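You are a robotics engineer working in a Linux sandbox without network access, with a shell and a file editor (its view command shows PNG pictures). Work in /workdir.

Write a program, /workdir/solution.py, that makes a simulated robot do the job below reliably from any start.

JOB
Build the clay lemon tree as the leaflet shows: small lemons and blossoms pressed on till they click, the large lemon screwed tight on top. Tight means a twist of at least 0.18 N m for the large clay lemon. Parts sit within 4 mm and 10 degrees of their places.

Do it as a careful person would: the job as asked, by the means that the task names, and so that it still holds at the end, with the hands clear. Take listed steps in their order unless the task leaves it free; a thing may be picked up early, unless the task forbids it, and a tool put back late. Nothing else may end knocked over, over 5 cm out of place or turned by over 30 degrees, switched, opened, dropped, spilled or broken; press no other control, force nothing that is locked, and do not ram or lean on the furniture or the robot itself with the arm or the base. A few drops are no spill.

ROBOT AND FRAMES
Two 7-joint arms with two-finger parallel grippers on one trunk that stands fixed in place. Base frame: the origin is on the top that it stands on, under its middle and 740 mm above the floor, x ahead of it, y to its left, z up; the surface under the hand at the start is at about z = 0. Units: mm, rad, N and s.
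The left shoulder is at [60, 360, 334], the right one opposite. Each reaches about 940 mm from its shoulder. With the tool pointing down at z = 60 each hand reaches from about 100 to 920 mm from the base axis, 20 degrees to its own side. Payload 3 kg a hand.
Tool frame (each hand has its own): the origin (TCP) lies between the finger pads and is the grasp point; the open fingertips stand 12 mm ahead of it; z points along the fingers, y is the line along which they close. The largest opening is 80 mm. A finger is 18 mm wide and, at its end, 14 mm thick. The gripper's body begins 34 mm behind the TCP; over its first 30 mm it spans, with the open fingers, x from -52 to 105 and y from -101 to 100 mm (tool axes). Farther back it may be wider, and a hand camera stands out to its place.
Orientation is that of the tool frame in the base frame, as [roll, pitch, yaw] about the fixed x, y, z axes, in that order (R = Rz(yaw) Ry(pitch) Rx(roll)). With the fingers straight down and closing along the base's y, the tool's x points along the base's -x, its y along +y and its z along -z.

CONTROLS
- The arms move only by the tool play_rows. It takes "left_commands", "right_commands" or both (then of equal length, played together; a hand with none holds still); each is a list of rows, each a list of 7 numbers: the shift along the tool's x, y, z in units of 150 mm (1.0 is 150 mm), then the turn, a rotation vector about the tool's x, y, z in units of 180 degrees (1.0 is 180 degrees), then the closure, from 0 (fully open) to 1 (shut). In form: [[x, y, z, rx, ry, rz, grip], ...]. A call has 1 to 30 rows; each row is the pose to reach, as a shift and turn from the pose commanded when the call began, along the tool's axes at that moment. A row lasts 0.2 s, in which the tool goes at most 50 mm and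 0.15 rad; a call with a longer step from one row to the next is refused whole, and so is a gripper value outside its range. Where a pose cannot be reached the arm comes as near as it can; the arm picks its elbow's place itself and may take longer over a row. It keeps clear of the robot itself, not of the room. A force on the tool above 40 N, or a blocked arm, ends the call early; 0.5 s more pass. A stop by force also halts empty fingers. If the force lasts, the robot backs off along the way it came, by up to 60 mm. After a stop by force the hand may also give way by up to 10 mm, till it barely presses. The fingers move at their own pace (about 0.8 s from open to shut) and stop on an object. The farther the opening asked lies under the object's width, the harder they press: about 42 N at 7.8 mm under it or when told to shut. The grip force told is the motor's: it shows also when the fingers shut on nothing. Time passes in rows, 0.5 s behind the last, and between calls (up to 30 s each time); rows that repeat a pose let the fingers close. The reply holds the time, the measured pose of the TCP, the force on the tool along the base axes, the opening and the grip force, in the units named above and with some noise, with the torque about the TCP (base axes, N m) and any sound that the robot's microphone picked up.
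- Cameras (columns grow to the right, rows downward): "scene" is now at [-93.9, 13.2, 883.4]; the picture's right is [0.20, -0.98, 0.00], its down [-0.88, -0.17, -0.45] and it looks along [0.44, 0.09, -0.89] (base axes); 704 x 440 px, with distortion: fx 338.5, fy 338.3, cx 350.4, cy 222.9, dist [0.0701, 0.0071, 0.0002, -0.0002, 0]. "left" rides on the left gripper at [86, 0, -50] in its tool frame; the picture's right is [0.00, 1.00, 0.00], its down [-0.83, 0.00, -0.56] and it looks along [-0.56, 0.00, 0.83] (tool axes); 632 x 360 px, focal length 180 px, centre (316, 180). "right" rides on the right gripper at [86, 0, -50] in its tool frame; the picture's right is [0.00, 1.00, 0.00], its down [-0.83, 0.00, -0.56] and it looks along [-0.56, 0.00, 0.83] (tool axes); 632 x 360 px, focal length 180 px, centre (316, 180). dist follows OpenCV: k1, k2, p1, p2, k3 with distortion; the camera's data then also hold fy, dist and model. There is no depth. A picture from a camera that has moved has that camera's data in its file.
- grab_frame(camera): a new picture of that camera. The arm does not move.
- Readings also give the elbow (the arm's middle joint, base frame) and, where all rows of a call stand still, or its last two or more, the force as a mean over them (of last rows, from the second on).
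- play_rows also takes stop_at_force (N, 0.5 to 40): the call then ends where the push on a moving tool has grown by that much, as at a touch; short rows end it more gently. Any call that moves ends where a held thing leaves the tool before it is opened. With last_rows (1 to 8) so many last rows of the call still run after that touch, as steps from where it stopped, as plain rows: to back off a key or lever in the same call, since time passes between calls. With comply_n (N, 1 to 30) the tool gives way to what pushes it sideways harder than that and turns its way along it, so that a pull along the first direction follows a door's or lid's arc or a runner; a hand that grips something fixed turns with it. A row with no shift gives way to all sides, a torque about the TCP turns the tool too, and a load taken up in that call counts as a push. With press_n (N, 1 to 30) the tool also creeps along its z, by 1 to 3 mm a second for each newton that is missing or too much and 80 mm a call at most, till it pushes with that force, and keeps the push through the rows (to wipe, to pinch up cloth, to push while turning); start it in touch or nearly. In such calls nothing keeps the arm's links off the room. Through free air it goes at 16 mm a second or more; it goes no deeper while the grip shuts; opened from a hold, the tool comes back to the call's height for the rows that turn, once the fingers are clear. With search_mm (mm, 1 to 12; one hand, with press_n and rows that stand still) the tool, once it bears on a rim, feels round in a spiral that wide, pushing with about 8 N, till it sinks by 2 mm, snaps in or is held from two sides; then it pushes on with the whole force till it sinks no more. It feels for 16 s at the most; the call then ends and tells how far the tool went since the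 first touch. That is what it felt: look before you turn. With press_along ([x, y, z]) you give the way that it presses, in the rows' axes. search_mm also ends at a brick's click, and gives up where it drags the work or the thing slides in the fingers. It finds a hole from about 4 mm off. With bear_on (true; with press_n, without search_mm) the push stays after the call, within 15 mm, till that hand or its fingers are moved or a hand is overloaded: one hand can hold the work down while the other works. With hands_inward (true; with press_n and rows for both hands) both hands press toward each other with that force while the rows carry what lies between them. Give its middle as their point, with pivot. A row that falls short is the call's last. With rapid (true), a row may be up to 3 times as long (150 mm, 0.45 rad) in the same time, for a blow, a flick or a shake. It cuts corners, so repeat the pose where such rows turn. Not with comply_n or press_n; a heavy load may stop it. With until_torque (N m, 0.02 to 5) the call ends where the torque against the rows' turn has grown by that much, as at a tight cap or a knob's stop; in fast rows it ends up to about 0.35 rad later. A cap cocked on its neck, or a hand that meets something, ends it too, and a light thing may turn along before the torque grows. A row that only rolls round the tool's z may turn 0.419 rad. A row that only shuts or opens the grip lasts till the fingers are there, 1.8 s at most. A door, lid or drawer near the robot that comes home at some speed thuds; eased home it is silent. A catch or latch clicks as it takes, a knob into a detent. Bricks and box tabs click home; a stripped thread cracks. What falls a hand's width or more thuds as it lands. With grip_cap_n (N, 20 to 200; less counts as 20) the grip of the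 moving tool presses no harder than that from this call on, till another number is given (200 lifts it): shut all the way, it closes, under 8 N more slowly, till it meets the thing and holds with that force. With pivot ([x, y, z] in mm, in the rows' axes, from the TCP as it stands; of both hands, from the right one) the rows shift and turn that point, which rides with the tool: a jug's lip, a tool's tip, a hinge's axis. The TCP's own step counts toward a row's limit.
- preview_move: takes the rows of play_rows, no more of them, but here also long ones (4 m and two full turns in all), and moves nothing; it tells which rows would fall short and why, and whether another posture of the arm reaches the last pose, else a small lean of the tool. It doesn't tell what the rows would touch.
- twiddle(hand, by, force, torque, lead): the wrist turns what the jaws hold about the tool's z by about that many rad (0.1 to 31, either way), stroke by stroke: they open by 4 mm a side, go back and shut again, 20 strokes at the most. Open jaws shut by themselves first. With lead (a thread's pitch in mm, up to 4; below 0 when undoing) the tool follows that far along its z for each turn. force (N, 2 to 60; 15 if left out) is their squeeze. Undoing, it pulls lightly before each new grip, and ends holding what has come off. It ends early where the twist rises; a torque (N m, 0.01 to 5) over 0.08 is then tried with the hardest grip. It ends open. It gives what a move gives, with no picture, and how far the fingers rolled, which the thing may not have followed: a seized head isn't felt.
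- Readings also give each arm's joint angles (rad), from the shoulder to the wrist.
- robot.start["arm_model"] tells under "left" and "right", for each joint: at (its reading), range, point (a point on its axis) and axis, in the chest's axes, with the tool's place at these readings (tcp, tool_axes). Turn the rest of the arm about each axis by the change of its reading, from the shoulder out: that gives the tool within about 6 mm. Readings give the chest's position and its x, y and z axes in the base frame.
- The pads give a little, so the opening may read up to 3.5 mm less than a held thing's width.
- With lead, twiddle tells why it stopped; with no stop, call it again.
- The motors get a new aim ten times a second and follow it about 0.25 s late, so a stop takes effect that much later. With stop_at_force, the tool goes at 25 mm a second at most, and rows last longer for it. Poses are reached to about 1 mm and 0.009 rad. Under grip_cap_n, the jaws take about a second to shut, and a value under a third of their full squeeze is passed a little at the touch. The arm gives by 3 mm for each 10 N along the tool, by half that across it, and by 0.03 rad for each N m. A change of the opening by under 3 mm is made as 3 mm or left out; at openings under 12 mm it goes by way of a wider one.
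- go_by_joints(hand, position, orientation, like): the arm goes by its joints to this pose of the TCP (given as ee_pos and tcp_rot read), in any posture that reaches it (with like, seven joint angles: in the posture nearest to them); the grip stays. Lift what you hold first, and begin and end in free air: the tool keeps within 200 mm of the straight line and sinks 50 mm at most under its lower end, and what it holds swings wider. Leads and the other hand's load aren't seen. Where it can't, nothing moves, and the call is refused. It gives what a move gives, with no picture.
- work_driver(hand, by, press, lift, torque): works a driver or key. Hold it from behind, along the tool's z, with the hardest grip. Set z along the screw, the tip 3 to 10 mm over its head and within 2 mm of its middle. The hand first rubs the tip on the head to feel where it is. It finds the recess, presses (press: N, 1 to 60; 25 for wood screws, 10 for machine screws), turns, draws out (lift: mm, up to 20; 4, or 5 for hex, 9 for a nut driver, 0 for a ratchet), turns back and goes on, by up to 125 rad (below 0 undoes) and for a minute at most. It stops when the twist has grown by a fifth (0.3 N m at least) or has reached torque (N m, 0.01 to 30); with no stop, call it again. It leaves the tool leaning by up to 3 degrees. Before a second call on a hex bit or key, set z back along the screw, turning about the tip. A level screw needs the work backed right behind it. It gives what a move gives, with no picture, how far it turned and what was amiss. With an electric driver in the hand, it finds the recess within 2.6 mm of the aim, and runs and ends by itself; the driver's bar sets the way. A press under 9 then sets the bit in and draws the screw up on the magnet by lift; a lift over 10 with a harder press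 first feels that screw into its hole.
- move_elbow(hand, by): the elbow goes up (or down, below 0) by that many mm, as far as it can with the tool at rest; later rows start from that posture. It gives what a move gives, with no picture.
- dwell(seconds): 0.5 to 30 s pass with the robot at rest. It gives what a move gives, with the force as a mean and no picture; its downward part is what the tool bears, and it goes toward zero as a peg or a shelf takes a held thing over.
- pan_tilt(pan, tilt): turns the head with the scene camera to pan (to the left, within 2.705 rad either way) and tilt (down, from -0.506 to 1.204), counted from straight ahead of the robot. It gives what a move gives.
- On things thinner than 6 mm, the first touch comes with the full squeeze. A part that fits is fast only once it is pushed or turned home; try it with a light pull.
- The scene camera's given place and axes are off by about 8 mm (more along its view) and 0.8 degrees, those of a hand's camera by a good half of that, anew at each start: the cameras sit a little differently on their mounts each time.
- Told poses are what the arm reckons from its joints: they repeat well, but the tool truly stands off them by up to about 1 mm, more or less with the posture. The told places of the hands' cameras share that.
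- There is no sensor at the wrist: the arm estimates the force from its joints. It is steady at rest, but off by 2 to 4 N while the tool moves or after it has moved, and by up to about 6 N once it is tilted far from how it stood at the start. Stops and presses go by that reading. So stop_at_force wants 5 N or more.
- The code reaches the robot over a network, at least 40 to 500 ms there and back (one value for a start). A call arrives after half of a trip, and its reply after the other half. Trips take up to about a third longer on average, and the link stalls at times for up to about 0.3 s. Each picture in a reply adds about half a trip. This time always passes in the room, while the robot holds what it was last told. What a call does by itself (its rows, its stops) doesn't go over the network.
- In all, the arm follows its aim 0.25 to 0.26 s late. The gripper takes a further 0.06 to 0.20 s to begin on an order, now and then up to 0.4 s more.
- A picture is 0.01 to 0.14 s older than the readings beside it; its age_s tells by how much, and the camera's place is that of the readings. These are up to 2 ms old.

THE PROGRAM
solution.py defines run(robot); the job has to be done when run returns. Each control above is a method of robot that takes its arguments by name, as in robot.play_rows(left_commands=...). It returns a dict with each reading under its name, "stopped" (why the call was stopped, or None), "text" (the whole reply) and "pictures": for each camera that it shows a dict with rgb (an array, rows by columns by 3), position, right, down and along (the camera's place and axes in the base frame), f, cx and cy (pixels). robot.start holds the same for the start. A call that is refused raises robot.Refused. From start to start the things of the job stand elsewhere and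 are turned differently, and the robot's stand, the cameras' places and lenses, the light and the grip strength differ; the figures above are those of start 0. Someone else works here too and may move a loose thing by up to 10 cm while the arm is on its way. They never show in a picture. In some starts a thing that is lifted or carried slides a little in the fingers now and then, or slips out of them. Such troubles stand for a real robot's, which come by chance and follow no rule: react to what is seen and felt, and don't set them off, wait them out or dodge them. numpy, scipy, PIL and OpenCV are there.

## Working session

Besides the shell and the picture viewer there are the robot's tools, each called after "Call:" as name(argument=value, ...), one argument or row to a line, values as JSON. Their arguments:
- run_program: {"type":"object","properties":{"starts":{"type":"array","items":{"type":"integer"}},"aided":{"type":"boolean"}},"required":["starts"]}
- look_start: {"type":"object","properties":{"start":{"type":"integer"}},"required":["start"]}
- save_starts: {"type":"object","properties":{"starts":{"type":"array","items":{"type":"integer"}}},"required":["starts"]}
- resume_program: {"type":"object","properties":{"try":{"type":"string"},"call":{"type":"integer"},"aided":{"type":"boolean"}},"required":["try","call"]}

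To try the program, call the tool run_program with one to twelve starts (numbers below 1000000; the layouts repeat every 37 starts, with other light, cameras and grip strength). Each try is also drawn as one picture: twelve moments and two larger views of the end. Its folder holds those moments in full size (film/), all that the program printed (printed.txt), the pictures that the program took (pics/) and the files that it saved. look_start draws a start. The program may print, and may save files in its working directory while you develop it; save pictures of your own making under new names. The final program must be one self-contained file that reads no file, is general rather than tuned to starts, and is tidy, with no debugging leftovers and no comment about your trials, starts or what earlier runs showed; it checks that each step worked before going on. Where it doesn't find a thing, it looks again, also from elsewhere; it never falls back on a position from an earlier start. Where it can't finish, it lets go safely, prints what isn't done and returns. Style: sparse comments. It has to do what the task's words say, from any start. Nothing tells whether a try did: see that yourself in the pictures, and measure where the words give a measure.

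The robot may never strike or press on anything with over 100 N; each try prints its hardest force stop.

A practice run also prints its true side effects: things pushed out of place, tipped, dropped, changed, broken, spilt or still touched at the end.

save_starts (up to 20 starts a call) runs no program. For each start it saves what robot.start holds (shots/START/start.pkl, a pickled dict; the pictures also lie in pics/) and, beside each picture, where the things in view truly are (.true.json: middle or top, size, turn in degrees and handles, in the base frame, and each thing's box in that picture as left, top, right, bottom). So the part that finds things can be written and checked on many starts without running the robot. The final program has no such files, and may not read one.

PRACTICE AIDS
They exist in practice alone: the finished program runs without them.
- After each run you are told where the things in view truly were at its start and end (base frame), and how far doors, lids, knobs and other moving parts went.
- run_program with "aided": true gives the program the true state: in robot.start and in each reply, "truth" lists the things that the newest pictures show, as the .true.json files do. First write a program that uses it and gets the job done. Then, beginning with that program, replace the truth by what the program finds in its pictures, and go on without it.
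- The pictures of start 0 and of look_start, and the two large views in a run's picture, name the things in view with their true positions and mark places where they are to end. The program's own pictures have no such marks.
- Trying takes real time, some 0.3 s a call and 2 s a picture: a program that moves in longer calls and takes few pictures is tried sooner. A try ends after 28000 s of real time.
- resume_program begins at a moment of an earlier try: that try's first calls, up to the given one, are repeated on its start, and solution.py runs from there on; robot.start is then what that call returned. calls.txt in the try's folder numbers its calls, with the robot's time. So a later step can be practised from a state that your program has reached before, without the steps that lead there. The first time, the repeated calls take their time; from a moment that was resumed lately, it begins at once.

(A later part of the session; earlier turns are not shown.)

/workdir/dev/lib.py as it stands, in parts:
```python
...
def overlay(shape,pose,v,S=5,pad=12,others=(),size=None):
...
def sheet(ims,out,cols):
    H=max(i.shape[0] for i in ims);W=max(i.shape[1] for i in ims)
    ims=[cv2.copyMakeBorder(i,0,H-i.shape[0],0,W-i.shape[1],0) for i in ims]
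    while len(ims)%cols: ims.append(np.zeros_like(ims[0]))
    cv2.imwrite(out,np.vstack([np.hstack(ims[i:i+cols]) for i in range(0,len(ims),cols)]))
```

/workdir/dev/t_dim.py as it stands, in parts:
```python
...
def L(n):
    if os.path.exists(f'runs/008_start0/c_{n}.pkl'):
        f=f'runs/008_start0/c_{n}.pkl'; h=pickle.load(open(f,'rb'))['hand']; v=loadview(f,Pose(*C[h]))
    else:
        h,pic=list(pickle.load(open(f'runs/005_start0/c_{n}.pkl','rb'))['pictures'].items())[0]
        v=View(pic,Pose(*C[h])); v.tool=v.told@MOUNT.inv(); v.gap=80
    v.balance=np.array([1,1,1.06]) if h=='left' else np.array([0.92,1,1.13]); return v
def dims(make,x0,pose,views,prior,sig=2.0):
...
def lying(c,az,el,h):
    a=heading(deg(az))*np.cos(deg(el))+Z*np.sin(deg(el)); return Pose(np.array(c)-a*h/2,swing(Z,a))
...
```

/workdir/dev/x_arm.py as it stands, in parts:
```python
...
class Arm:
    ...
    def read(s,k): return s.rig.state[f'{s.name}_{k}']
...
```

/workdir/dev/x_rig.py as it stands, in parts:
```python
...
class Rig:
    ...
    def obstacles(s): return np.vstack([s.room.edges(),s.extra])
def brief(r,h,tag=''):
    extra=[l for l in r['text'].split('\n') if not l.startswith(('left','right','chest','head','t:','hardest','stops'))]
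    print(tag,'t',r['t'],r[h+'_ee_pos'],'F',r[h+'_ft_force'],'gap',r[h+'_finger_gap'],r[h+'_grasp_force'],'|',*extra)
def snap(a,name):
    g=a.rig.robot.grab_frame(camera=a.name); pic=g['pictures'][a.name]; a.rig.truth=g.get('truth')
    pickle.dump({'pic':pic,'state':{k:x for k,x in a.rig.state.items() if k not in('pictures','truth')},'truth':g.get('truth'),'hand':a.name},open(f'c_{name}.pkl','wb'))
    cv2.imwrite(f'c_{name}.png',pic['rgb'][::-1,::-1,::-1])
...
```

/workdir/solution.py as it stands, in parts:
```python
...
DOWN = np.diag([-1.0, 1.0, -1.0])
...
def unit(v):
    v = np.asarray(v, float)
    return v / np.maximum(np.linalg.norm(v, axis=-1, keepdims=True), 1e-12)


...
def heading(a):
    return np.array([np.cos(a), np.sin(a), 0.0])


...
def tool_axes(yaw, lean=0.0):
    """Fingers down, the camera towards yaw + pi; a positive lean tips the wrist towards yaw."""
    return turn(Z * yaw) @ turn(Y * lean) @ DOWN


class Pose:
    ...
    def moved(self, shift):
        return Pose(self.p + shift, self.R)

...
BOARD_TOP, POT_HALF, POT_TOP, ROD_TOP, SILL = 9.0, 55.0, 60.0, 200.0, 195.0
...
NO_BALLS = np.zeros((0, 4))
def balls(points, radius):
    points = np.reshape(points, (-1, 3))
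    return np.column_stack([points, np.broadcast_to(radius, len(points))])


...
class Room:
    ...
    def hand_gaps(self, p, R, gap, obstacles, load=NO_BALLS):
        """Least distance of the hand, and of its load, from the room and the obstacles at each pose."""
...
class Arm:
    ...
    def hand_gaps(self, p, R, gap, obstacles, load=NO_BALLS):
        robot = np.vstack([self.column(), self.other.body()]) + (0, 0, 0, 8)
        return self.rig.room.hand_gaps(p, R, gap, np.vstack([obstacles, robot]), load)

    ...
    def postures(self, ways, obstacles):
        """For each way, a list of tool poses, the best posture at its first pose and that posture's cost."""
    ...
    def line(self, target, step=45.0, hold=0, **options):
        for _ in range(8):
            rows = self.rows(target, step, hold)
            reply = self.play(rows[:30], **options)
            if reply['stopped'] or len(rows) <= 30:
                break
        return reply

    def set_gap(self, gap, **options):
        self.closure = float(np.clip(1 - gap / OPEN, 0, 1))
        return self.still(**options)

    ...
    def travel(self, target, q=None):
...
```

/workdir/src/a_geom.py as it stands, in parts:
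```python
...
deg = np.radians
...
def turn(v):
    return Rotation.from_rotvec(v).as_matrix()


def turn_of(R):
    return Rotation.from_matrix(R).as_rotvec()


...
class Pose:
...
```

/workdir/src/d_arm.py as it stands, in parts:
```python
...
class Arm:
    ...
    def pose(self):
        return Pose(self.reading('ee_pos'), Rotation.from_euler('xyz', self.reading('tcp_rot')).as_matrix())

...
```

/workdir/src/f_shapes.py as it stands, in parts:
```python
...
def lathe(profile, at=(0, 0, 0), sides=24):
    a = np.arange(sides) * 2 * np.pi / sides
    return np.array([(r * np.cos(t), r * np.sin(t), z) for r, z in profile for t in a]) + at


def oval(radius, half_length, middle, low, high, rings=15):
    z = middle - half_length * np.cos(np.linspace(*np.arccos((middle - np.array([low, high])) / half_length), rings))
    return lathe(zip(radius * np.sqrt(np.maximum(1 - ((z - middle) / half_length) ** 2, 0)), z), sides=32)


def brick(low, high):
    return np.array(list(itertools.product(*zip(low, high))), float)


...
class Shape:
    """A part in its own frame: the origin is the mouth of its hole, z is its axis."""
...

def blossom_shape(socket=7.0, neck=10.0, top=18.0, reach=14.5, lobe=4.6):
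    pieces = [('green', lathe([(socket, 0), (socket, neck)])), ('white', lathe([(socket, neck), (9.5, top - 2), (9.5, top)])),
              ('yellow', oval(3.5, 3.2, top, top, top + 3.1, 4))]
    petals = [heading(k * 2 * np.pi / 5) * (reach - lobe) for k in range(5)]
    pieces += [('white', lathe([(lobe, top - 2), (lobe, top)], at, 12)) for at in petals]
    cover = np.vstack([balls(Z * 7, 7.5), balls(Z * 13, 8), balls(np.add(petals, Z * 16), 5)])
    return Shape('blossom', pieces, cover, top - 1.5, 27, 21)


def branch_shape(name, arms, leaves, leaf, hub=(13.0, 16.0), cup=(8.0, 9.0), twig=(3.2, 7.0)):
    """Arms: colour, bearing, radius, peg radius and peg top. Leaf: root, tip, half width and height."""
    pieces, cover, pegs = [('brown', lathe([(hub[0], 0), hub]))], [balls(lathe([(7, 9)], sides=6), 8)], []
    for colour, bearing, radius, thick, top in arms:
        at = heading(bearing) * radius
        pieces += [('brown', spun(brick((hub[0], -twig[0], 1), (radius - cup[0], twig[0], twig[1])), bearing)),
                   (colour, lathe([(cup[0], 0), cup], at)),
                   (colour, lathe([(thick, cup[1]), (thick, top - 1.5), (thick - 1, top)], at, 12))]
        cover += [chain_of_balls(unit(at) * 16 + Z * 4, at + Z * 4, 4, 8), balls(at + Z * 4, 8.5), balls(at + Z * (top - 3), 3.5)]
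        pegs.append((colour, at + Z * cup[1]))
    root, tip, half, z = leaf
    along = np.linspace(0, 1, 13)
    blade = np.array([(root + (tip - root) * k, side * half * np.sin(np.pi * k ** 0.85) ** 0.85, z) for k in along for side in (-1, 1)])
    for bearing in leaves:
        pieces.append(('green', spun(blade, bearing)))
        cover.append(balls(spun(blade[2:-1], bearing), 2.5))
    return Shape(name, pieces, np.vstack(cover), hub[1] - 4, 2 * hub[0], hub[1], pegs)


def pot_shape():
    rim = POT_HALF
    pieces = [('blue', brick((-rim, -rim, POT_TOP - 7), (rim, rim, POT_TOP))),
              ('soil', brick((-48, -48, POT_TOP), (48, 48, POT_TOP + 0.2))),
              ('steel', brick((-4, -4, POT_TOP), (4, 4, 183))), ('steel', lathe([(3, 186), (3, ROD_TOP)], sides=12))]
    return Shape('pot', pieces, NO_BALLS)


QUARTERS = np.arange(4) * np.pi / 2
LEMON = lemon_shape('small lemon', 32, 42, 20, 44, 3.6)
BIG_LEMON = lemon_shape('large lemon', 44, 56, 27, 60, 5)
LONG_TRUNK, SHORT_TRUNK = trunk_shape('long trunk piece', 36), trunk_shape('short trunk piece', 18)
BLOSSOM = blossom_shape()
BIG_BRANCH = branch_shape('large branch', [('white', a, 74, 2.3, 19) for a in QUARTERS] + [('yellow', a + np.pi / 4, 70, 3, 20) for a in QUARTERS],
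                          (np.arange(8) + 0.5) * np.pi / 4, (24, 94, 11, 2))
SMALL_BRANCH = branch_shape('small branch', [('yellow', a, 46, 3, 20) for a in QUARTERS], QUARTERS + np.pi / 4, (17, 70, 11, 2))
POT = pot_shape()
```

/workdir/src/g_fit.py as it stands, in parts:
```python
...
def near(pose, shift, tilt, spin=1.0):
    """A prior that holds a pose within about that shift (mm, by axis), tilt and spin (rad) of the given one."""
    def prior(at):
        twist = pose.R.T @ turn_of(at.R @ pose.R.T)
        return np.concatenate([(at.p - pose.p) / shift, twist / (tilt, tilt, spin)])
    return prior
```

View /workdir/pics/m1.png

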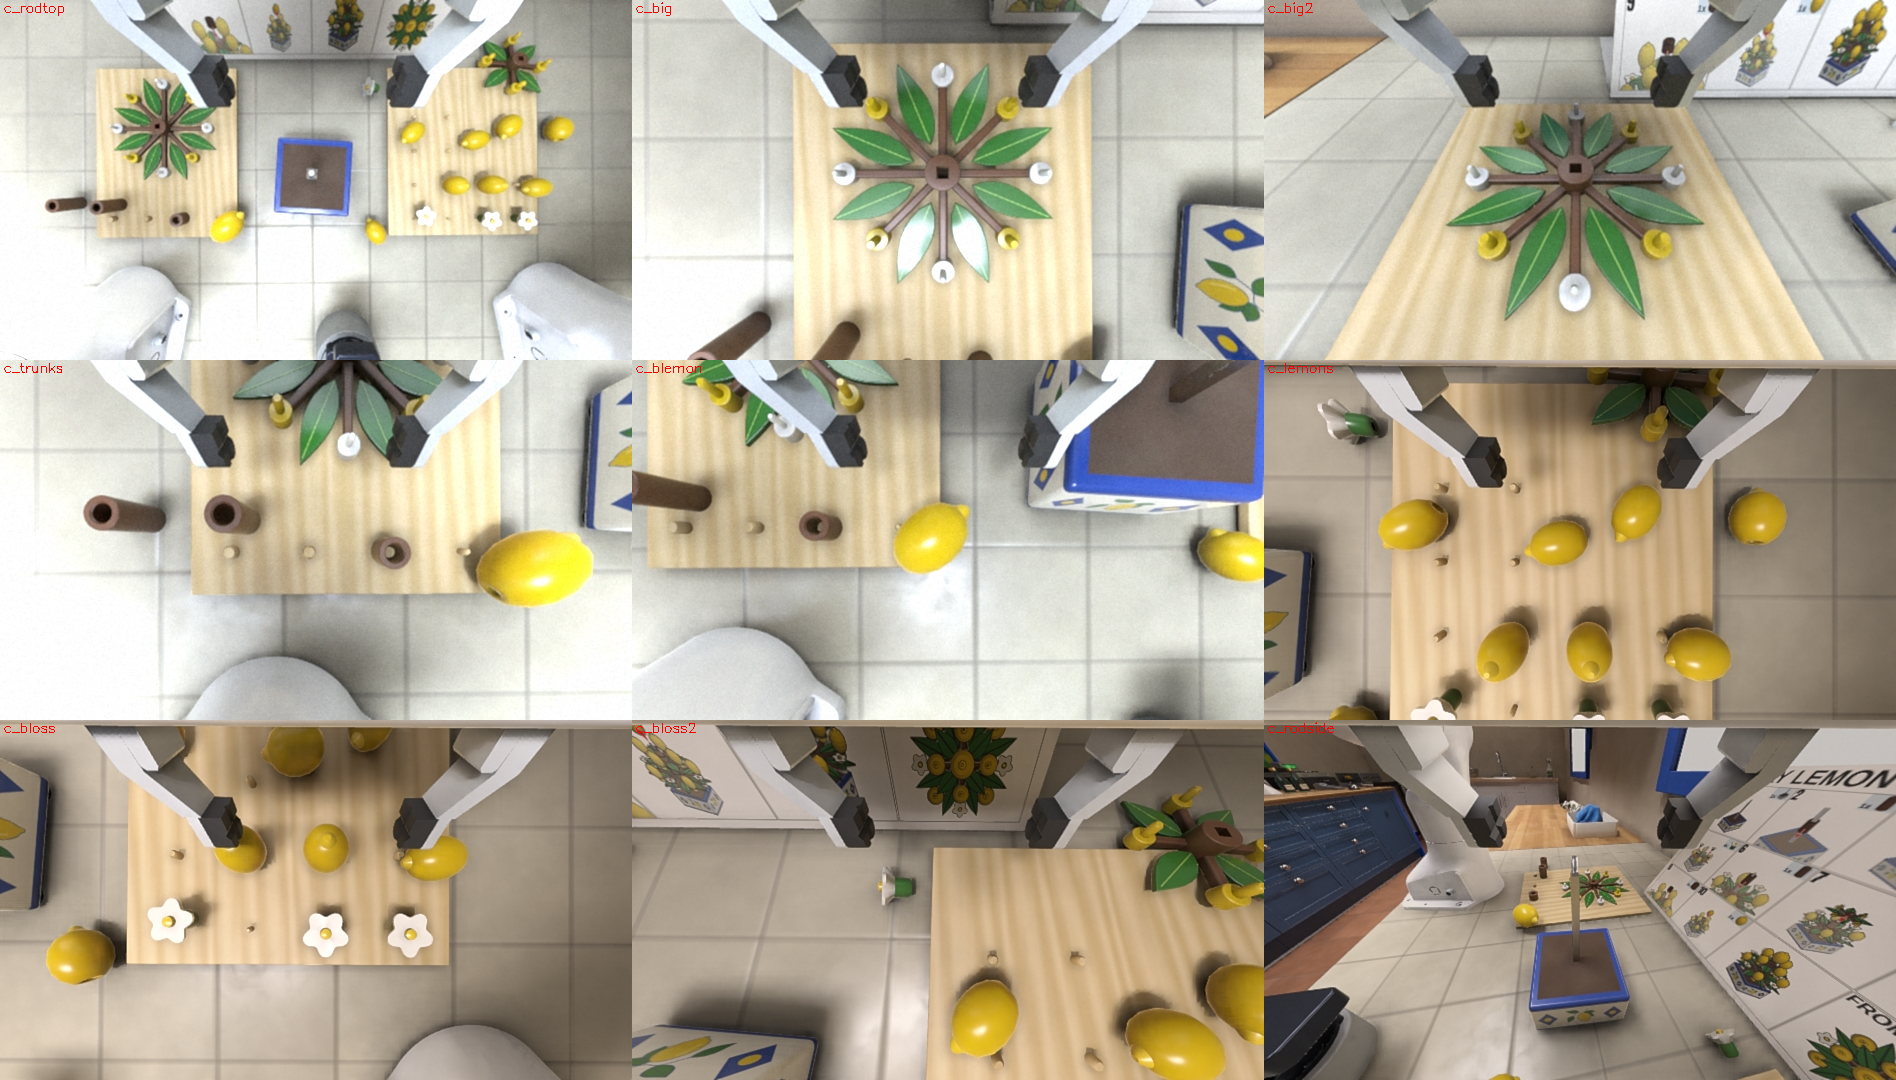

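```bash
cd /workdir && python3 - <<'EOF'
import re
s=open('src/f_shapes.py').read()
s=s.replace("np.arccos((middle - np.array([low, high])) / half_length)","np.arccos(np.clip((middle - np.array([low, high])) / half_length, -1, 1))")
s=s.replace("hub=(13.0, 16.0), cup=(8.0, 9.0), twig=(3.2, 7.0)","hub=(13.0, 16.5), cup=(8.1, 9.0), twig=(3.3, 6.3)")
s=s.replace("[('white', a, 74, 2.3, 19) for a in QUARTERS] + [('yellow', a + np.pi / 4, 70, 3, 20) for a in QUARTERS]","[('white', a, 74, 2.5, 20) for a in QUARTERS] + [('yellow', a + np.pi / 4, 70, 3.5, 20) for a in QUARTERS]")
s=s.replace("(24, 94, 11, 2))","(24.2, 92.6, 11.8, 2.7))").replace("[('yellow', a, 46, 3, 20) for a in QUARTERS], QUARTERS + np.pi / 4, (17, 70, 11, 2))","[('yellow', a, 46, 3.5, 20) for a in QUARTERS], QUARTERS + np.pi / 4, (11.2, 65, 13, 2.9))")
open('src/f_shapes.py','w').write(s)
EOF
python3 dev/t_dim2.py
cat > dev/t_pot.py <<'EOF'
exec(open('dev/t_dim.py').read().split("if __name__")[0])
vs=[L(n) for n in('rod0','rod1','rod2','rod3')]
p=Pose((284,52,0),turn(Z*deg(-4)))
f=fit(POT,p,vs,near(p,(5,5,1),.003,.1)); print(f.pose.p,np.degrees(f.pose.yaw),f.score,f.points)
vs=[L(n) for n in('big','big2','lb0','lb1','lb2','lb3')]; p=Pose((368,303,9))
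f=fit(BIG_BRANCH,p,vs,near(p,(5,5,1),.02)); print(f.pose.p,np.degrees(f.pose.yaw),f.score,f.points)
vs=[L(n) for n in('sb0','sb1','sb2','lemons','cal_right0')]; p=Pose((476,-289,9),turn(Y*.12)@turn(Z*deg(84)))
f=fit(SMALL_BRANCH,p,vs,near(p,5,.2)); print(f.pose.p,turn_of(f.pose.R),f.pose.axis,f.score,f.points)
EOF
python3 dev/t_pot.py
```

```text
[30.78 43.09 20.3  43.64  4.06] pose [ 270.4 -236.    30.8] [ 0.033 -0.01   0.999] 0.0 0.89 381
[30.9  42.39 19.4  43.63  5.21] pose [ 343.1 -212.    25.4] [-0.26   0.961  0.092] 12.3 0.84 690
[30.95 41.99 19.12 43.54  5.16] pose [ 354.7 -109.1   25.5] [-0.646  0.759  0.081] 32.9 0.86 584
[31.13 42.17 18.99 42.95  5.83] pose [ 363.6 -267.8   25.3] [-0.838  0.538  0.095] -2.1 0.83 737
[30.67 41.86 19.72 43.72  5.36] pose [ 265.1 -311.6   25.5] [-0.15   0.987  0.065] 8.6 0.85 391
[41.83 56.5  27.62 60.05  7.42] pose [208.2 187.   31.2] [ 0.643 -0.758  0.108] -23.1 0.85 667
[ 9.19 14.91 22.77 15.57  5.69] pose [ 212.7 -293.7   19.5] [-0.02  -0.016  1.   ] 36.0 0.61 417
[ 7.28 11.08 22.81 15.7   5.84] pose [ 212.7 -236.1   19.5] [-0.012 -0.008  1.   ] 36.2 0.64 400
[ 5.77  6.5  22.46 15.61  5.49] pose [ 220.6 -129.    19.5] [-0.034  0.014  0.999] 64.2 0.6 434
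[ 7.4  11.74 20.51 14.98  5.29] pose [437.2 -50.1  12.2] [-0.079  0.937  0.339] 34.8 0.66 442
[284.48566829  52.32845527  -2.94773512] -3.6363783818898217 0.5842411664778584 2018
[368.00777089 303.08739902   9.56950947] -0.008142383405573002 0.712689517736645 9885
[ 474.28687207 -288.69657053    9.12743108] [0.11436335 0.13151688 1.45581827] [0.15856954 0.00219201 0.98734538] 0.7107846768394763 2322
```

View /workdir/pics/m1.png

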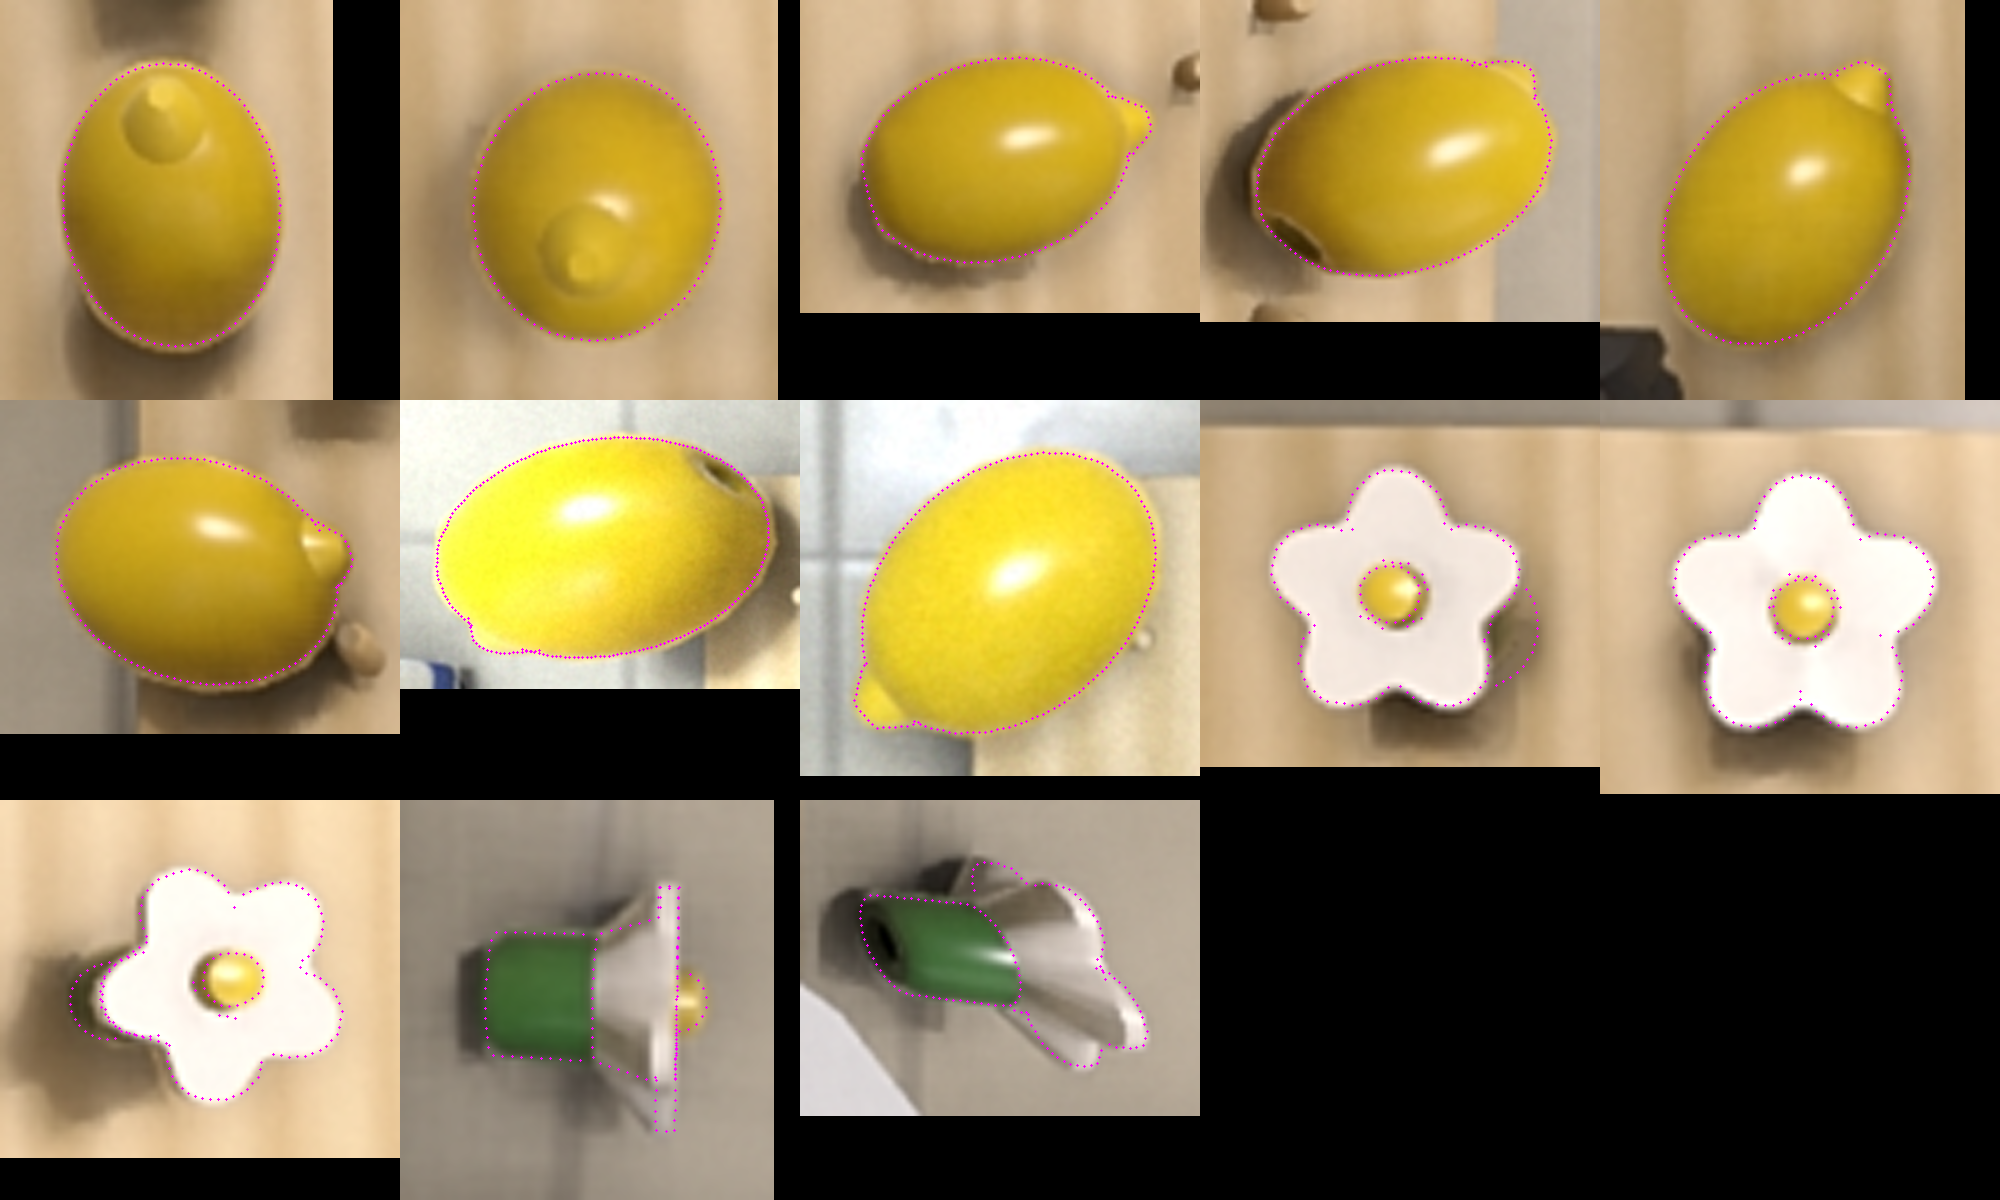

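```bash
cd /workdir && cat >> dev/t_pot.py <<'EOF'
vs=[L(n) for n in('rod0','rod1','rod2','rod3')]
p=Pose((284.4,52.3,0),turn(Z*deg(-3.7)))
sheet([overlay(POT,p,v,size=800) for v in vs],'pics/m2.png',4)
EOF
python3 dev/t_pot.py >/dev/null
```

```text
(no output)
```

View /workdir/pics/m2.png

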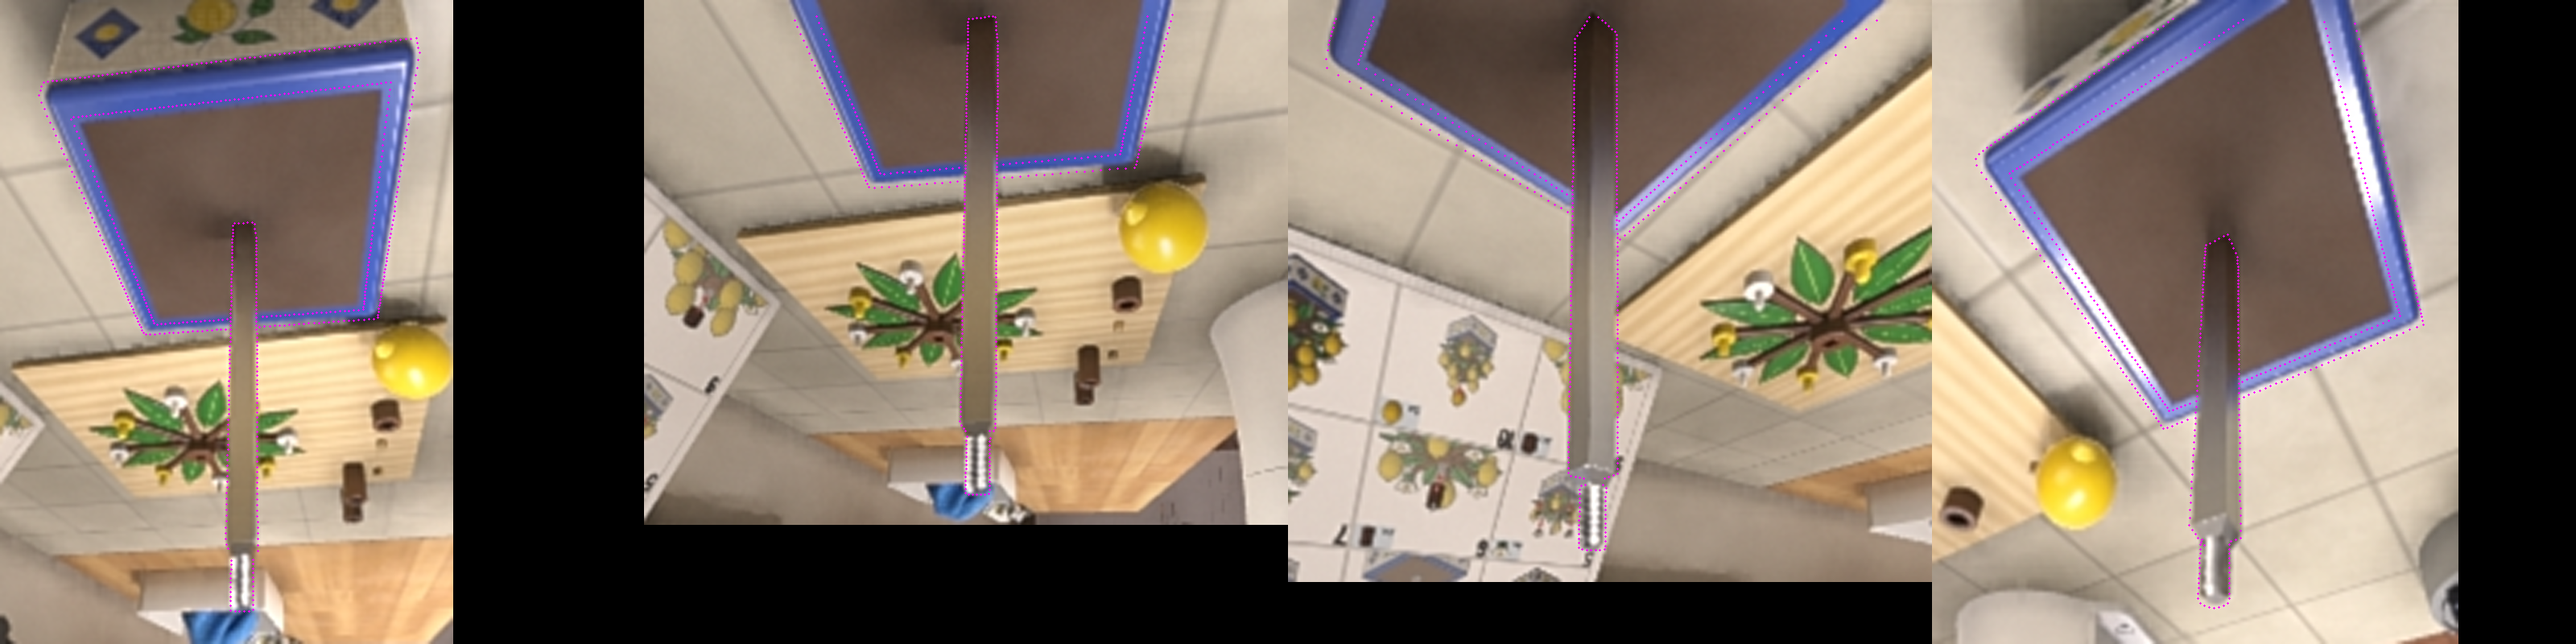

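```bash
cd /workdir && python3 - <<'EOF'
s=open('src/f_shapes.py').read()
a=s.index("def blossom_shape"); b=s.index("def branch_shape")
s=s[:a]+'''def blossom_shape(socket=7.3, neck=11.7, top=20.8, reach=15.3, lobe=5.5, eye=3.8):
    pieces = [('green', lathe([(socket - 1, 0), (socket, 1.5), (socket, neck)])),
              ('white', lathe([(socket, neck), (10, top - 1.5), (10, top)])), ('yellow', oval(eye, 3.0, top, top, top + 2.9, 4))]
    petals = [heading(k * 2 * np.pi / 5) * (reach - lobe) for k in range(5)]
    pieces += [('white', np.vstack([lathe([(lobe, top - 1.5), (lobe, top)], at, 12), lathe([(socket / 2, neck)], unit(at) * socket / 2, 6)]))
               for at in petals]
    cover = np.vstack([balls(Z * 7, 7.5), balls(Z * 15, 8), balls(np.add(petals, Z * 18), 5)])
    return Shape('blossom', pieces, cover, top - 1.5, 27, 21)


'''+s[b:]
a=s.index("def pot_shape"); b=s.index("QUARTERS = ")
s=s[:a]+'''def pot_shape(rim=52.0, skirt=52.0, soil=45.0, rod=4.0, shoulder=183.0, tip=3.0, top=POT_TOP):
    pieces = [('blue', brick((-rim, -rim, skirt), (rim, rim, top))), ('soil', brick((-soil, -soil, top), (soil, soil, top + 0.2))),
              ('steel', brick((-rod, -rod, top), (rod, rod, shoulder))),
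              ('steel', lathe([(tip, shoulder + 3), (tip, ROD_TOP - 1), (tip - 1, ROD_TOP)], sides=12))]
    return Shape('pot', pieces, NO_BALLS)


'''+s[b:]
s=s.replace("32, 42, 20, 44, 3.6","31, 42.2, 19.3, 43.6, 5.2").replace("44, 56, 27, 60, 5","42, 56.5, 27.6, 60, 7.4")
open('src/f_shapes.py','w').write(s)
EOF
cat > dev/t_dim3.py <<'EOF'
exec(open('dev/t_dim.py').read().split("if __name__")[0])
ims=[]
vs=[L(n) for n in('rod0','rod1','rod2','rod3','rodtop','blemon','cal_right0','cal_right2','cal_left1')]
p=Pose((284.4,52.3,0),turn(Z*deg(-3.7)))
sh,p=dims(pot_shape,[52,52,45,4,183,3,60],p,vs,near(p,(3,3,.02),.002,.1)); ims+=[overlay(sh,p,vs[0],size=500),overlay(sh,p,vs[3],size=500)]
vs=[L(n) for n in('bloss','bloss2','lemons','cal_right0','cal_right1','cal_right2','cal_right3')]
best=None
for s in range(0,72,12):
    q=lying((437,-50,11),95,21,21); q=Pose(q.p,q.R@turn(Z*deg(s))); f=fit(BLOSSOM,q,vs,near(q,(3,3,2),.2,.3))
    if best is None or f.score>best.score: best=f
sh,p=dims(blossom_shape,[7.3,11.7,20.8,15.3,5.5,3.8],best.pose,vs,near(best.pose,(3,3,2),.1,.3)); ims+=[overlay(sh,p,vs[1],size=400),overlay(sh,p,vs[2],size=400)]
vs=[L(n) for n in('trunks','blemon','rodtop','cal_left0','cal_left1','cal_left2','cal_left3')]
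mk=lambda r,h: Shape('t',[('brown',lathe([(r,0),(r,h)]))],NO_BALLS,h/2,2*r,h)
for c,h in(((240,380,9),36),((242,459,0),36),((216,274,9),18)):
    p=Pose(c); sh,p=dims(mk,[11,h],p,vs,near(p,(3,3,.05),.01,.01))
ims+=[overlay(sh,p,vs[1],size=400)]
sheet(ims,'pics/m1.png',5)
EOF
python3 dev/t_dim3.py
cat > dev/e3.py <<'EOF'
C={'left':Pose(*pickle.load(open('/workdir/dev/corr0.pkl','rb'))['left']),'right':Pose(*pickle.load(open('/workdir/dev/corr0.pkl','rb'))['right'])} if 0 else None
ROD=np.array([284.4,52.3,0]); PY=deg(-3.7)
def T(p,yaw,lean=0): return Pose(p,tool_axes(deg(yaw),deg(lean)))
def pick(a,t,tag,gap=50,cap=25,up=60):
    a.set_gap(gap); a.travel(t.moved(-t.axis*50)); r=a.line(t,step=10,stop_at_force=8); brief(r,a.name,tag+' down')
    r=a.set_gap(0,grip_cap_n=cap); brief(r,a.name,tag+' shut'); r=a.line(t.moved(Z*up),step=15); brief(r,a.name,tag+' up'); snap(a,tag+'_held')
def run(robot):
    g=Rig(robot); L,R=g.left,g.right
    for a in (L,R): a.line(Pose([400,a.side*max(200,abs(a.pose.p[1])),420],DOWN))
    R.travel(Pose([330,-360,650],DOWN))
    pick(L,T((240.3,380,38),-90),'t1')
    t=T(ROD+Z*235,-45); L.travel(t); snap(L,'t1_over')
    r=L.line(T(ROD+Z*171,-45),step=5,stop_at_force=6); brief(r,'left','t1 on'); snap(L,'t1_on')
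    r=L.set_gap(40); brief(r,'left','t1 open'); r=L.line(t); brief(r,'left','t1 away'); snap(L,'t1_done')
    pick(L,T((368,303.1,9+16+7),0),'b1')
    t=Pose(ROD+Z*230,tool_axes(PY)); L.line(L.pose.moved(Z*150)); L.line(t); snap(L,'b1_over')
    r=L.line(Pose(ROD+Z*171,t.R),step=5,stop_at_force=6); brief(r,'left','b1 on'); snap(L,'b1_on')
    r=L.set_gap(40); brief(r,'left','b1 open'); r=L.line(t); brief(r,'left','b1 away'); snap(L,'b1_done')
EOF
cat src/[a-d]_*.py dev/x_rig.py dev/e3.py > solution.py
```

```text
[ 53.77  51.34  45.92   3.84 183.81   2.05  59.74] pose [284.4  51.9  -0. ] [ 0.001 -0.     1.   ] -3.7 0.78 3732
[ 7.51 11.95 20.92 15.03  5.11  3.91] pose [437.2 -50.4  12. ] [-0.084  0.94   0.331] 1.1 0.67 500
[10.65 35.57] pose [240.3 380.7  26.9] [ 0.004 -0.002  1.   ] -0.0 0.82 415
[10.6  35.88] pose [242.4 459.8  17.9] [ 0.001 -0.005  1.   ] 0.0 0.88 279
[10.66 18.1 ] pose [216.2 274.3  18.1] [ 0.003 -0.007  1.   ] -0.0 0.77 296
```

Call:
run_program(
  starts=[0],
  aided=true,
)

```text
start 0: the program crashed; ended at 7 s after 6 calls; force stops 0; side effects: none; picture: runs/011_start0/film.png
truly, at the start (base frame, mm): majolica pot middle [284.0, 52.0, 100.0], turned -4.0 degrees; long trunk piece middle [240.0, 380.0, 27.0], turned -177.0 degrees; long trunk piece middle [242.0, 459.0, 18.0], turned 31.0 degrees; short trunk piece middle [216.0, 274.0, 18.0], turned -90.0 degrees; large leafy branch middle [368.0, 303.0, 19.0], turned -90.0 degrees; small leafy branch middle [476.0, -289.0, 19.0], turned 84.0 degrees; small clay lemon middle [354.0, -109.0, 25.0], turned -120.0 degrees; small clay lemon middle [363.0, -268.0, 25.0], turned -103.0 degrees; small clay lemon middle [270.0, -236.0, 31.0], turned -90.0 degrees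; small clay lemon middle [265.0, -311.0, 25.0], turned -11.0 degrees; white clay blossom middle [437.0, -50.0, 10.0], turned -34.0 degrees; white clay blossom middle [220.0, -129.0, 20.0], turned 83.0 degrees; white clay blossom middle [212.0, -236.0, 20.0], turned -90.0 degrees; white clay blossom middle [212.0, -294.0, 20.0], turned -90.0 degrees; small clay lemon middle [194.0, -51.0, 15.0], turned 115.0 degrees; small clay lemon middle [343.0, -212.0, 25.0], turned -145.0 degrees
truly, at the end (base frame, mm): majolica pot middle [284.0, 52.0, 100.0], turned -4.0 degrees; long trunk piece middle [240.0, 380.0, 27.0], turned -177.0 degrees; long trunk piece middle [242.0, 459.0, 18.0], turned 31.0 degrees; short trunk piece middle [216.0, 274.0, 18.0], turned -90.0 degrees; large leafy branch middle [368.0, 303.0, 19.0], turned -90.0 degrees; small leafy branch middle [476.0, -289.0, 19.0], turned 84.0 degrees; small clay lemon middle [354.0, -109.0, 25.0], turned -120.0 degrees; small clay lemon middle [363.0, -268.0, 25.0], turned -103.0 degrees; small clay lemon middle [270.0, -236.0, 31.0], turned -90.0 degrees; small clay lemon middle [265.0, -311.0, 25.0], turned -11.0 degrees; white clay blossom middle [437.0, -50.0, 10.0], turned -34.0 degrees; white clay blossom middle [220.0, -129.0, 20.0], turned 83.0 degrees; white clay blossom middle [212.0, -236.0, 20.0], turned -90.0 degrees; white clay blossom middle [212.0, -294.0, 20.0], turned -90.0 degrees; small clay lemon middle [194.0, -51.0, 15.0], turned 115.0 degrees; small clay lemon middle [343.0, -212.0, 25.0], turned -145.0 degrees
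Traceback (most recent call last):
  File "solution.py", line 550, in run
    pick(L,T((240.3,380,38),-90),'t1')
    ~~~~^^^^^^^^^^^^^^^^^^^^^^^^^^^^^^
  File "solution.py", line 544, in pick
    a.set_gap(gap); a.travel(t.moved(-t.axis*50)); r=a.line(t,step=10,stop_at_force=8); brief(r,a.name,tag+' down')
                    ~~~~~~~~^^^^^^^^^^^^^^^^^^^^^
  File "solution.py", line 511, in travel
    raise Trouble(f'the {self.name} arm cannot reach {target.p.round()}')
<run_path>.Trouble: the left arm cannot reach [240. 380.  88.]
```

```bash
cd /workdir && cat > dev/e3.py <<'EOF'
ROD=np.array([284.4,52.1,0]); PY=deg(-3.7)
def T(p,yaw,lean=0): return Pose(p,tool_axes(deg(yaw),deg(lean)))
def pick(a,ts,tag,gap=50,cap=25,up=60):
    q,c=a.postures([[t.moved(-t.axis*50),t] for t in ts],a.rig.obstacles()); i=c.argmin(); t=ts[i]; print(tag,c.round(1))
    a.set_gap(gap); a.travel(t.moved(-t.axis*50),q[i]); r=a.line(t,step=10,stop_at_force=8); brief(r,a.name,tag+' down')
    r=a.set_gap(0,grip_cap_n=cap); brief(r,a.name,tag+' shut'); r=a.line(t.moved(Z*up),step=15); brief(r,a.name,tag+' up'); snap(a,tag+'_held')
    return t
def park(a): a.travel(Pose([330,a.side*360,650],DOWN))
EOF
cat > dev/e3r.py <<'EOF'
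def run(robot):
    g=Rig(robot); L,R=g.left,g.right
    for a in (L,R): a.line(Pose([400,a.side*max(200,abs(a.pose.p[1])),420],DOWN))
    park(L)
    pick(R,[T((240.3,380.5,38),y) for y in (0,180)],'t1')
    t=T(ROD+Z*235,0); R.travel(t); snap(R,'t1_over')
    r=R.line(T(ROD+Z*171,0),step=5,stop_at_force=6); brief(r,'right','t1 on'); snap(R,'t1_on')
    r=R.set_gap(40); brief(r,'right','t1 open'); r=R.line(t); brief(r,'right','t1 away'); snap(R,'t1_done')
    park(R)
    pick(L,[T((368,303.1,9+16+4),0)],'b1')
    t=Pose(ROD+Z*230,tool_axes(PY)); L.line(L.pose.moved(Z*150)); L.line(t); snap(L,'b1_over')
    r=L.line(Pose(ROD+Z*171,t.R),step=5,stop_at_force=6); brief(r,'left','b1 on'); snap(L,'b1_on')
    r=L.set_gap(40); brief(r,'left','b1 open'); r=L.line(t); brief(r,'left','b1 away'); snap(L,'b1_done')
EOF
cat src/[a-d]_*.py dev/x_rig.py dev/e3.py dev/e3r.py > solution.py
```

```text
(no output)
```

Call:
run_program(
  starts=[0],
  aided=true,
)

```text
start 0: the program crashed; ended at 13 s after 11 calls; force stops 0; side effects: none; picture: runs/012_start0/film.png
truly, at the start (base frame, mm): majolica pot middle [284.0, 52.0, 100.0], turned -4.0 degrees; long trunk piece middle [240.0, 380.0, 27.0], turned -177.0 degrees; long trunk piece middle [242.0, 459.0, 18.0], turned 31.0 degrees; short trunk piece middle [216.0, 274.0, 18.0], turned -90.0 degrees; large leafy branch middle [368.0, 303.0, 19.0], turned -90.0 degrees; small leafy branch middle [476.0, -289.0, 19.0], turned 84.0 degrees; small clay lemon middle [354.0, -109.0, 25.0], turned -120.0 degrees; small clay lemon middle [363.0, -268.0, 25.0], turned -103.0 degrees; small clay lemon middle [270.0, -236.0, 31.0], turned -90.0 degrees; small clay lemon middle [265.0, -311.0, 25.0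], turned -11.0 degrees; white clay blossom middle [437.0, -50.0, 10.0], turned -34.0 degrees; white clay blossom middle [220.0, -129.0, 20.0], turned 83.0 degrees; white clay blossom middle [212.0, -236.0, 20.0], turned -90.0 degrees; white clay blossom middle [212.0, -294.0, 20.0], turned -90.0 degrees; small clay lemon middle [194.0, -51.0, 15.0], turned 115.0 degrees; small clay lemon middle [343.0, -212.0, 25.0], turned -145.0 degrees
truly, at the end (base frame, mm): majolica pot middle [284.0, 52.0, 100.0], turned -4.0 degrees; long trunk piece middle [240.0, 380.0, 27.0], turned -177.0 degrees; long trunk piece middle [242.0, 459.0, 18.0], turned 31.0 degrees; short trunk piece middle [216.0, 274.0, 18.0], turned -90.0 degrees; large leafy branch middle [368.0, 303.0, 19.0], turned -90.0 degrees; small leafy branch middle [476.0, -289.0, 19.0], turned 84.0 degrees; small clay lemon middle [354.0, -109.0, 25.0], turned -120.0 degrees; small clay lemon middle [363.0, -268.0, 25.0], turned -103.0 degrees; small clay lemon middle [270.0, -236.0, 31.0], turned -90.0 degrees; small clay lemon middle [265.0, -311.0, 25.0], turned -11.0 degrees; white clay blossom middle [437.0, -50.0, 10.0], turned -34.0 degrees; white clay blossom middle [220.0, -129.0, 20.0], turned 83.0 degrees; white clay blossom middle [212.0, -236.0, 20.0], turned -90.0 degrees; white clay blossom middle [212.0, -294.0, 20.0], turned -90.0 degrees; small clay lemon middle [194.0, -51.0, 15.0], turned 115.0 degrees; small clay lemon middle [343.0, -212.0, 25.0], turned -145.0 degrees
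"solution.py", line 496, in swing_to
    reply = self.rig.call('go_by_joints', hand=self.name, position=target.p.tolist(), like=q.tolist(),
                          orientation=Rotation.from_matrix(target.R).as_euler('xyz').tolist())
  File "solution.py", line 524, in call
    r=getattr(s.robot,name)(**kw); s.state.update(r); return r
           ~~~~~~~~~~~~^^
Refused: it found no way there; nothing moved

During handling of the above exception, another exception occurred:

Traceback (most recent call last):
  File "solution.py", line 496, in swing_to
    reply = self.rig.call('go_by_joints', hand=self.name, position=target.p.tolist(), like=q.tolist(),
  File "solution.py", line 524, in call
    r=getattr(s.robot,name)(**kw); s.state.update(r); return r
Refused: it found no way there; nothing moved

During handling of the above exception, another exception occurred:

Traceback (most recent call last):
  File "solution.py", line 552, in run
    pick(R,[T((240.3,380.5,38),y) for y in (0,180)],'t1')
    ~~~~^^^^^^^^^^^^^^^^^^^^^^^^^^^^^^^^^^^^^^^^^^^^^^^^^
  File "solution.py", line 544, in pick
    a.set_gap(gap); a.travel(t.moved(-t.axis*50),q[i]); r=a.line(t,step=10,stop_at_force=8); brief(r,a.name,tag+' down')
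                    ~~~~~~~~^^^^^^^^^^^^^^^^^^^^^^^^^^
  File "solution.py", line 515, in travel
    self.swing_to(q, target)
    ~~~~~~~~~~~~~^^^^^^^^^^^
  File "solution.py", line 502, in swing_to
    return self.swing_to(q, target, splits - 1)
           ~~~~~~~~~~~~~^^^^^^^^^^^^^^^^^^^^^^^
  File "solution.py", line 502, in swing_to
    return self.swing_to(q, target, splits - 1)
           ~~~~~~~~~~~~~^^^^^^^^^^^^^^^^^^^^^^^
  File "solution.py", line 500, in swing_to
    raise Trouble(f'move refused: {refusal}')
<run_path>.Trouble: move refused: it found no way there; nothing moved
```

```bash
cd /workdir && cat runs/012_start0/calls.txt | cut -c1-200 | tail -8; python3 - <<'EOF'
s=open('dev/e3.py').read()
s=s.replace("i=c.argmin()","c=c+np.where(a.hand_gaps(np.array([t.p for t in ts]),np.array([t.R for t in ts]),gap,a.rig.obstacles())<1,99,0); i=c.argmin()")
open('dev/e3.py','w').write(s)
EOF
sed -i 's/for y in (0,180)\],.t1./for y in (180,150,-150,120,-120)],"t1"/' dev/e3r.py; cat src/[a-d]_*.py dev/x_rig.py dev/e3.py dev/e3r.py > solution.py
```

```text
1 0.1 s grab_frame
2 0.3 s grab_frame
3 2.1 s play_rows
4 3.5 s play_rows
5 5.4 s go_by_joints
6 6.6 s play_rows
7 9.8 s go_by_joints
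8 12.3 s go_by_joints
```

Call:
run_program(
  starts=[0],
  aided=true,
)

```text
start 0: the program crashed; ended at 7 s after 6 calls; force stops 0; side effects: none; picture: runs/013_start0/film.png
truly, at the start (base frame, mm): majolica pot middle [284.0, 52.0, 100.0], turned -4.0 degrees; long trunk piece middle [240.0, 380.0, 27.0], turned -177.0 degrees; long trunk piece middle [242.0, 459.0, 18.0], turned 31.0 degrees; short trunk piece middle [216.0, 274.0, 18.0], turned -90.0 degrees; large leafy branch middle [368.0, 303.0, 19.0], turned -90.0 degrees; small leafy branch middle [476.0, -289.0, 19.0], turned 84.0 degrees; small clay lemon middle [354.0, -109.0, 25.0], turned -120.0 degrees; small clay lemon middle [363.0, -268.0, 25.0], turned -103.0 degrees; small clay lemon middle [270.0, -236.0, 31.0], turned -90.0 degrees; small clay lemon middle [265.0, -311.0, 25.0], turned -11.0 degrees; white clay blossom middle [437.0, -50.0, 10.0], turned -34.0 degrees; white clay blossom middle [220.0, -129.0, 20.0], turned 83.0 degrees; white clay blossom middle [212.0, -236.0, 20.0], turned -90.0 degrees; white clay blossom middle [212.0, -294.0, 20.0], turned -90.0 degrees; small clay lemon middle [194.0, -51.0, 15.0], turned 115.0 degrees; small clay lemon middle [343.0, -212.0, 25.0], turned -145.0 degrees
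truly, at the end (base frame, mm): majolica pot middle [284.0, 52.0, 100.0], turned -4.0 degrees; long trunk piece middle [240.0, 380.0, 27.0], turned -177.0 degrees; long trunk piece middle [242.0, 459.0, 18.0], turned 31.0 degrees; short trunk piece middle [216.0, 274.0, 18.0], turned -90.0 degrees; large leafy branch middle [368.0, 303.0, 19.0], turned -90.0 degrees; small leafy branch middle [476.0, -289.0, 19.0], turned 84.0 degrees; small clay lemon middle [354.0, -109.0, 25.0], turned -120.0 degrees; small clay lemon middle [363.0, -268.0, 25.0], turned -103.0 degrees; small clay lemon middle [270.0, -236.0, 31.0], turned -90.0 degrees; small clay lemon middle [265.0, -311.0, 25.0], turned -11.0 degrees; white clay blossom middle [437.0, -50.0, 10.0], turned -34.0 degrees; white clay blossom middle [220.0, -129.0, 20.0], turned 83.0 degrees; white clay blossom middle [212.0, -236.0, 20.0], turned -90.0 degrees; white clay blossom middle [212.0, -294.0, 20.0], turned -90.0 degrees; small clay lemon middle [194.0, -51.0, 15.0], turned 115.0 degrees; small clay lemon middle [343.0, -212.0, 25.0], turned -145.0 degrees
t1 [inf inf inf inf inf]
Traceback (most recent call last):
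  File "solution.py", line 552, in run
    pick(R,[T((240.3,380.5,38),y) for y in (180,150,-150,120,-120)],"t1")
    ~~~~^^^^^^^^^^^^^^^^^^^^^^^^^^^^^^^^^^^^^^^^^^^^^^^^^^^^^^^^^^^^^^^^^
  File "solution.py", line 544, in pick
    a.set_gap(gap); a.travel(t.moved(-t.axis*50),q[i]); r=a.line(t,step=10,stop_at_force=8); brief(r,a.name,tag+' down')
                    ~~~~~~~~^^^^^^^^^^^^^^^^^^^^^^^^^^
  File "solution.py", line 512, in travel
    way = self.route(q, obstacles)
  File "solution.py", line 490, in route
    raise Trouble(f'no free way for the {self.name} arm')
<run_path>.Trouble: no free way for the right arm
```

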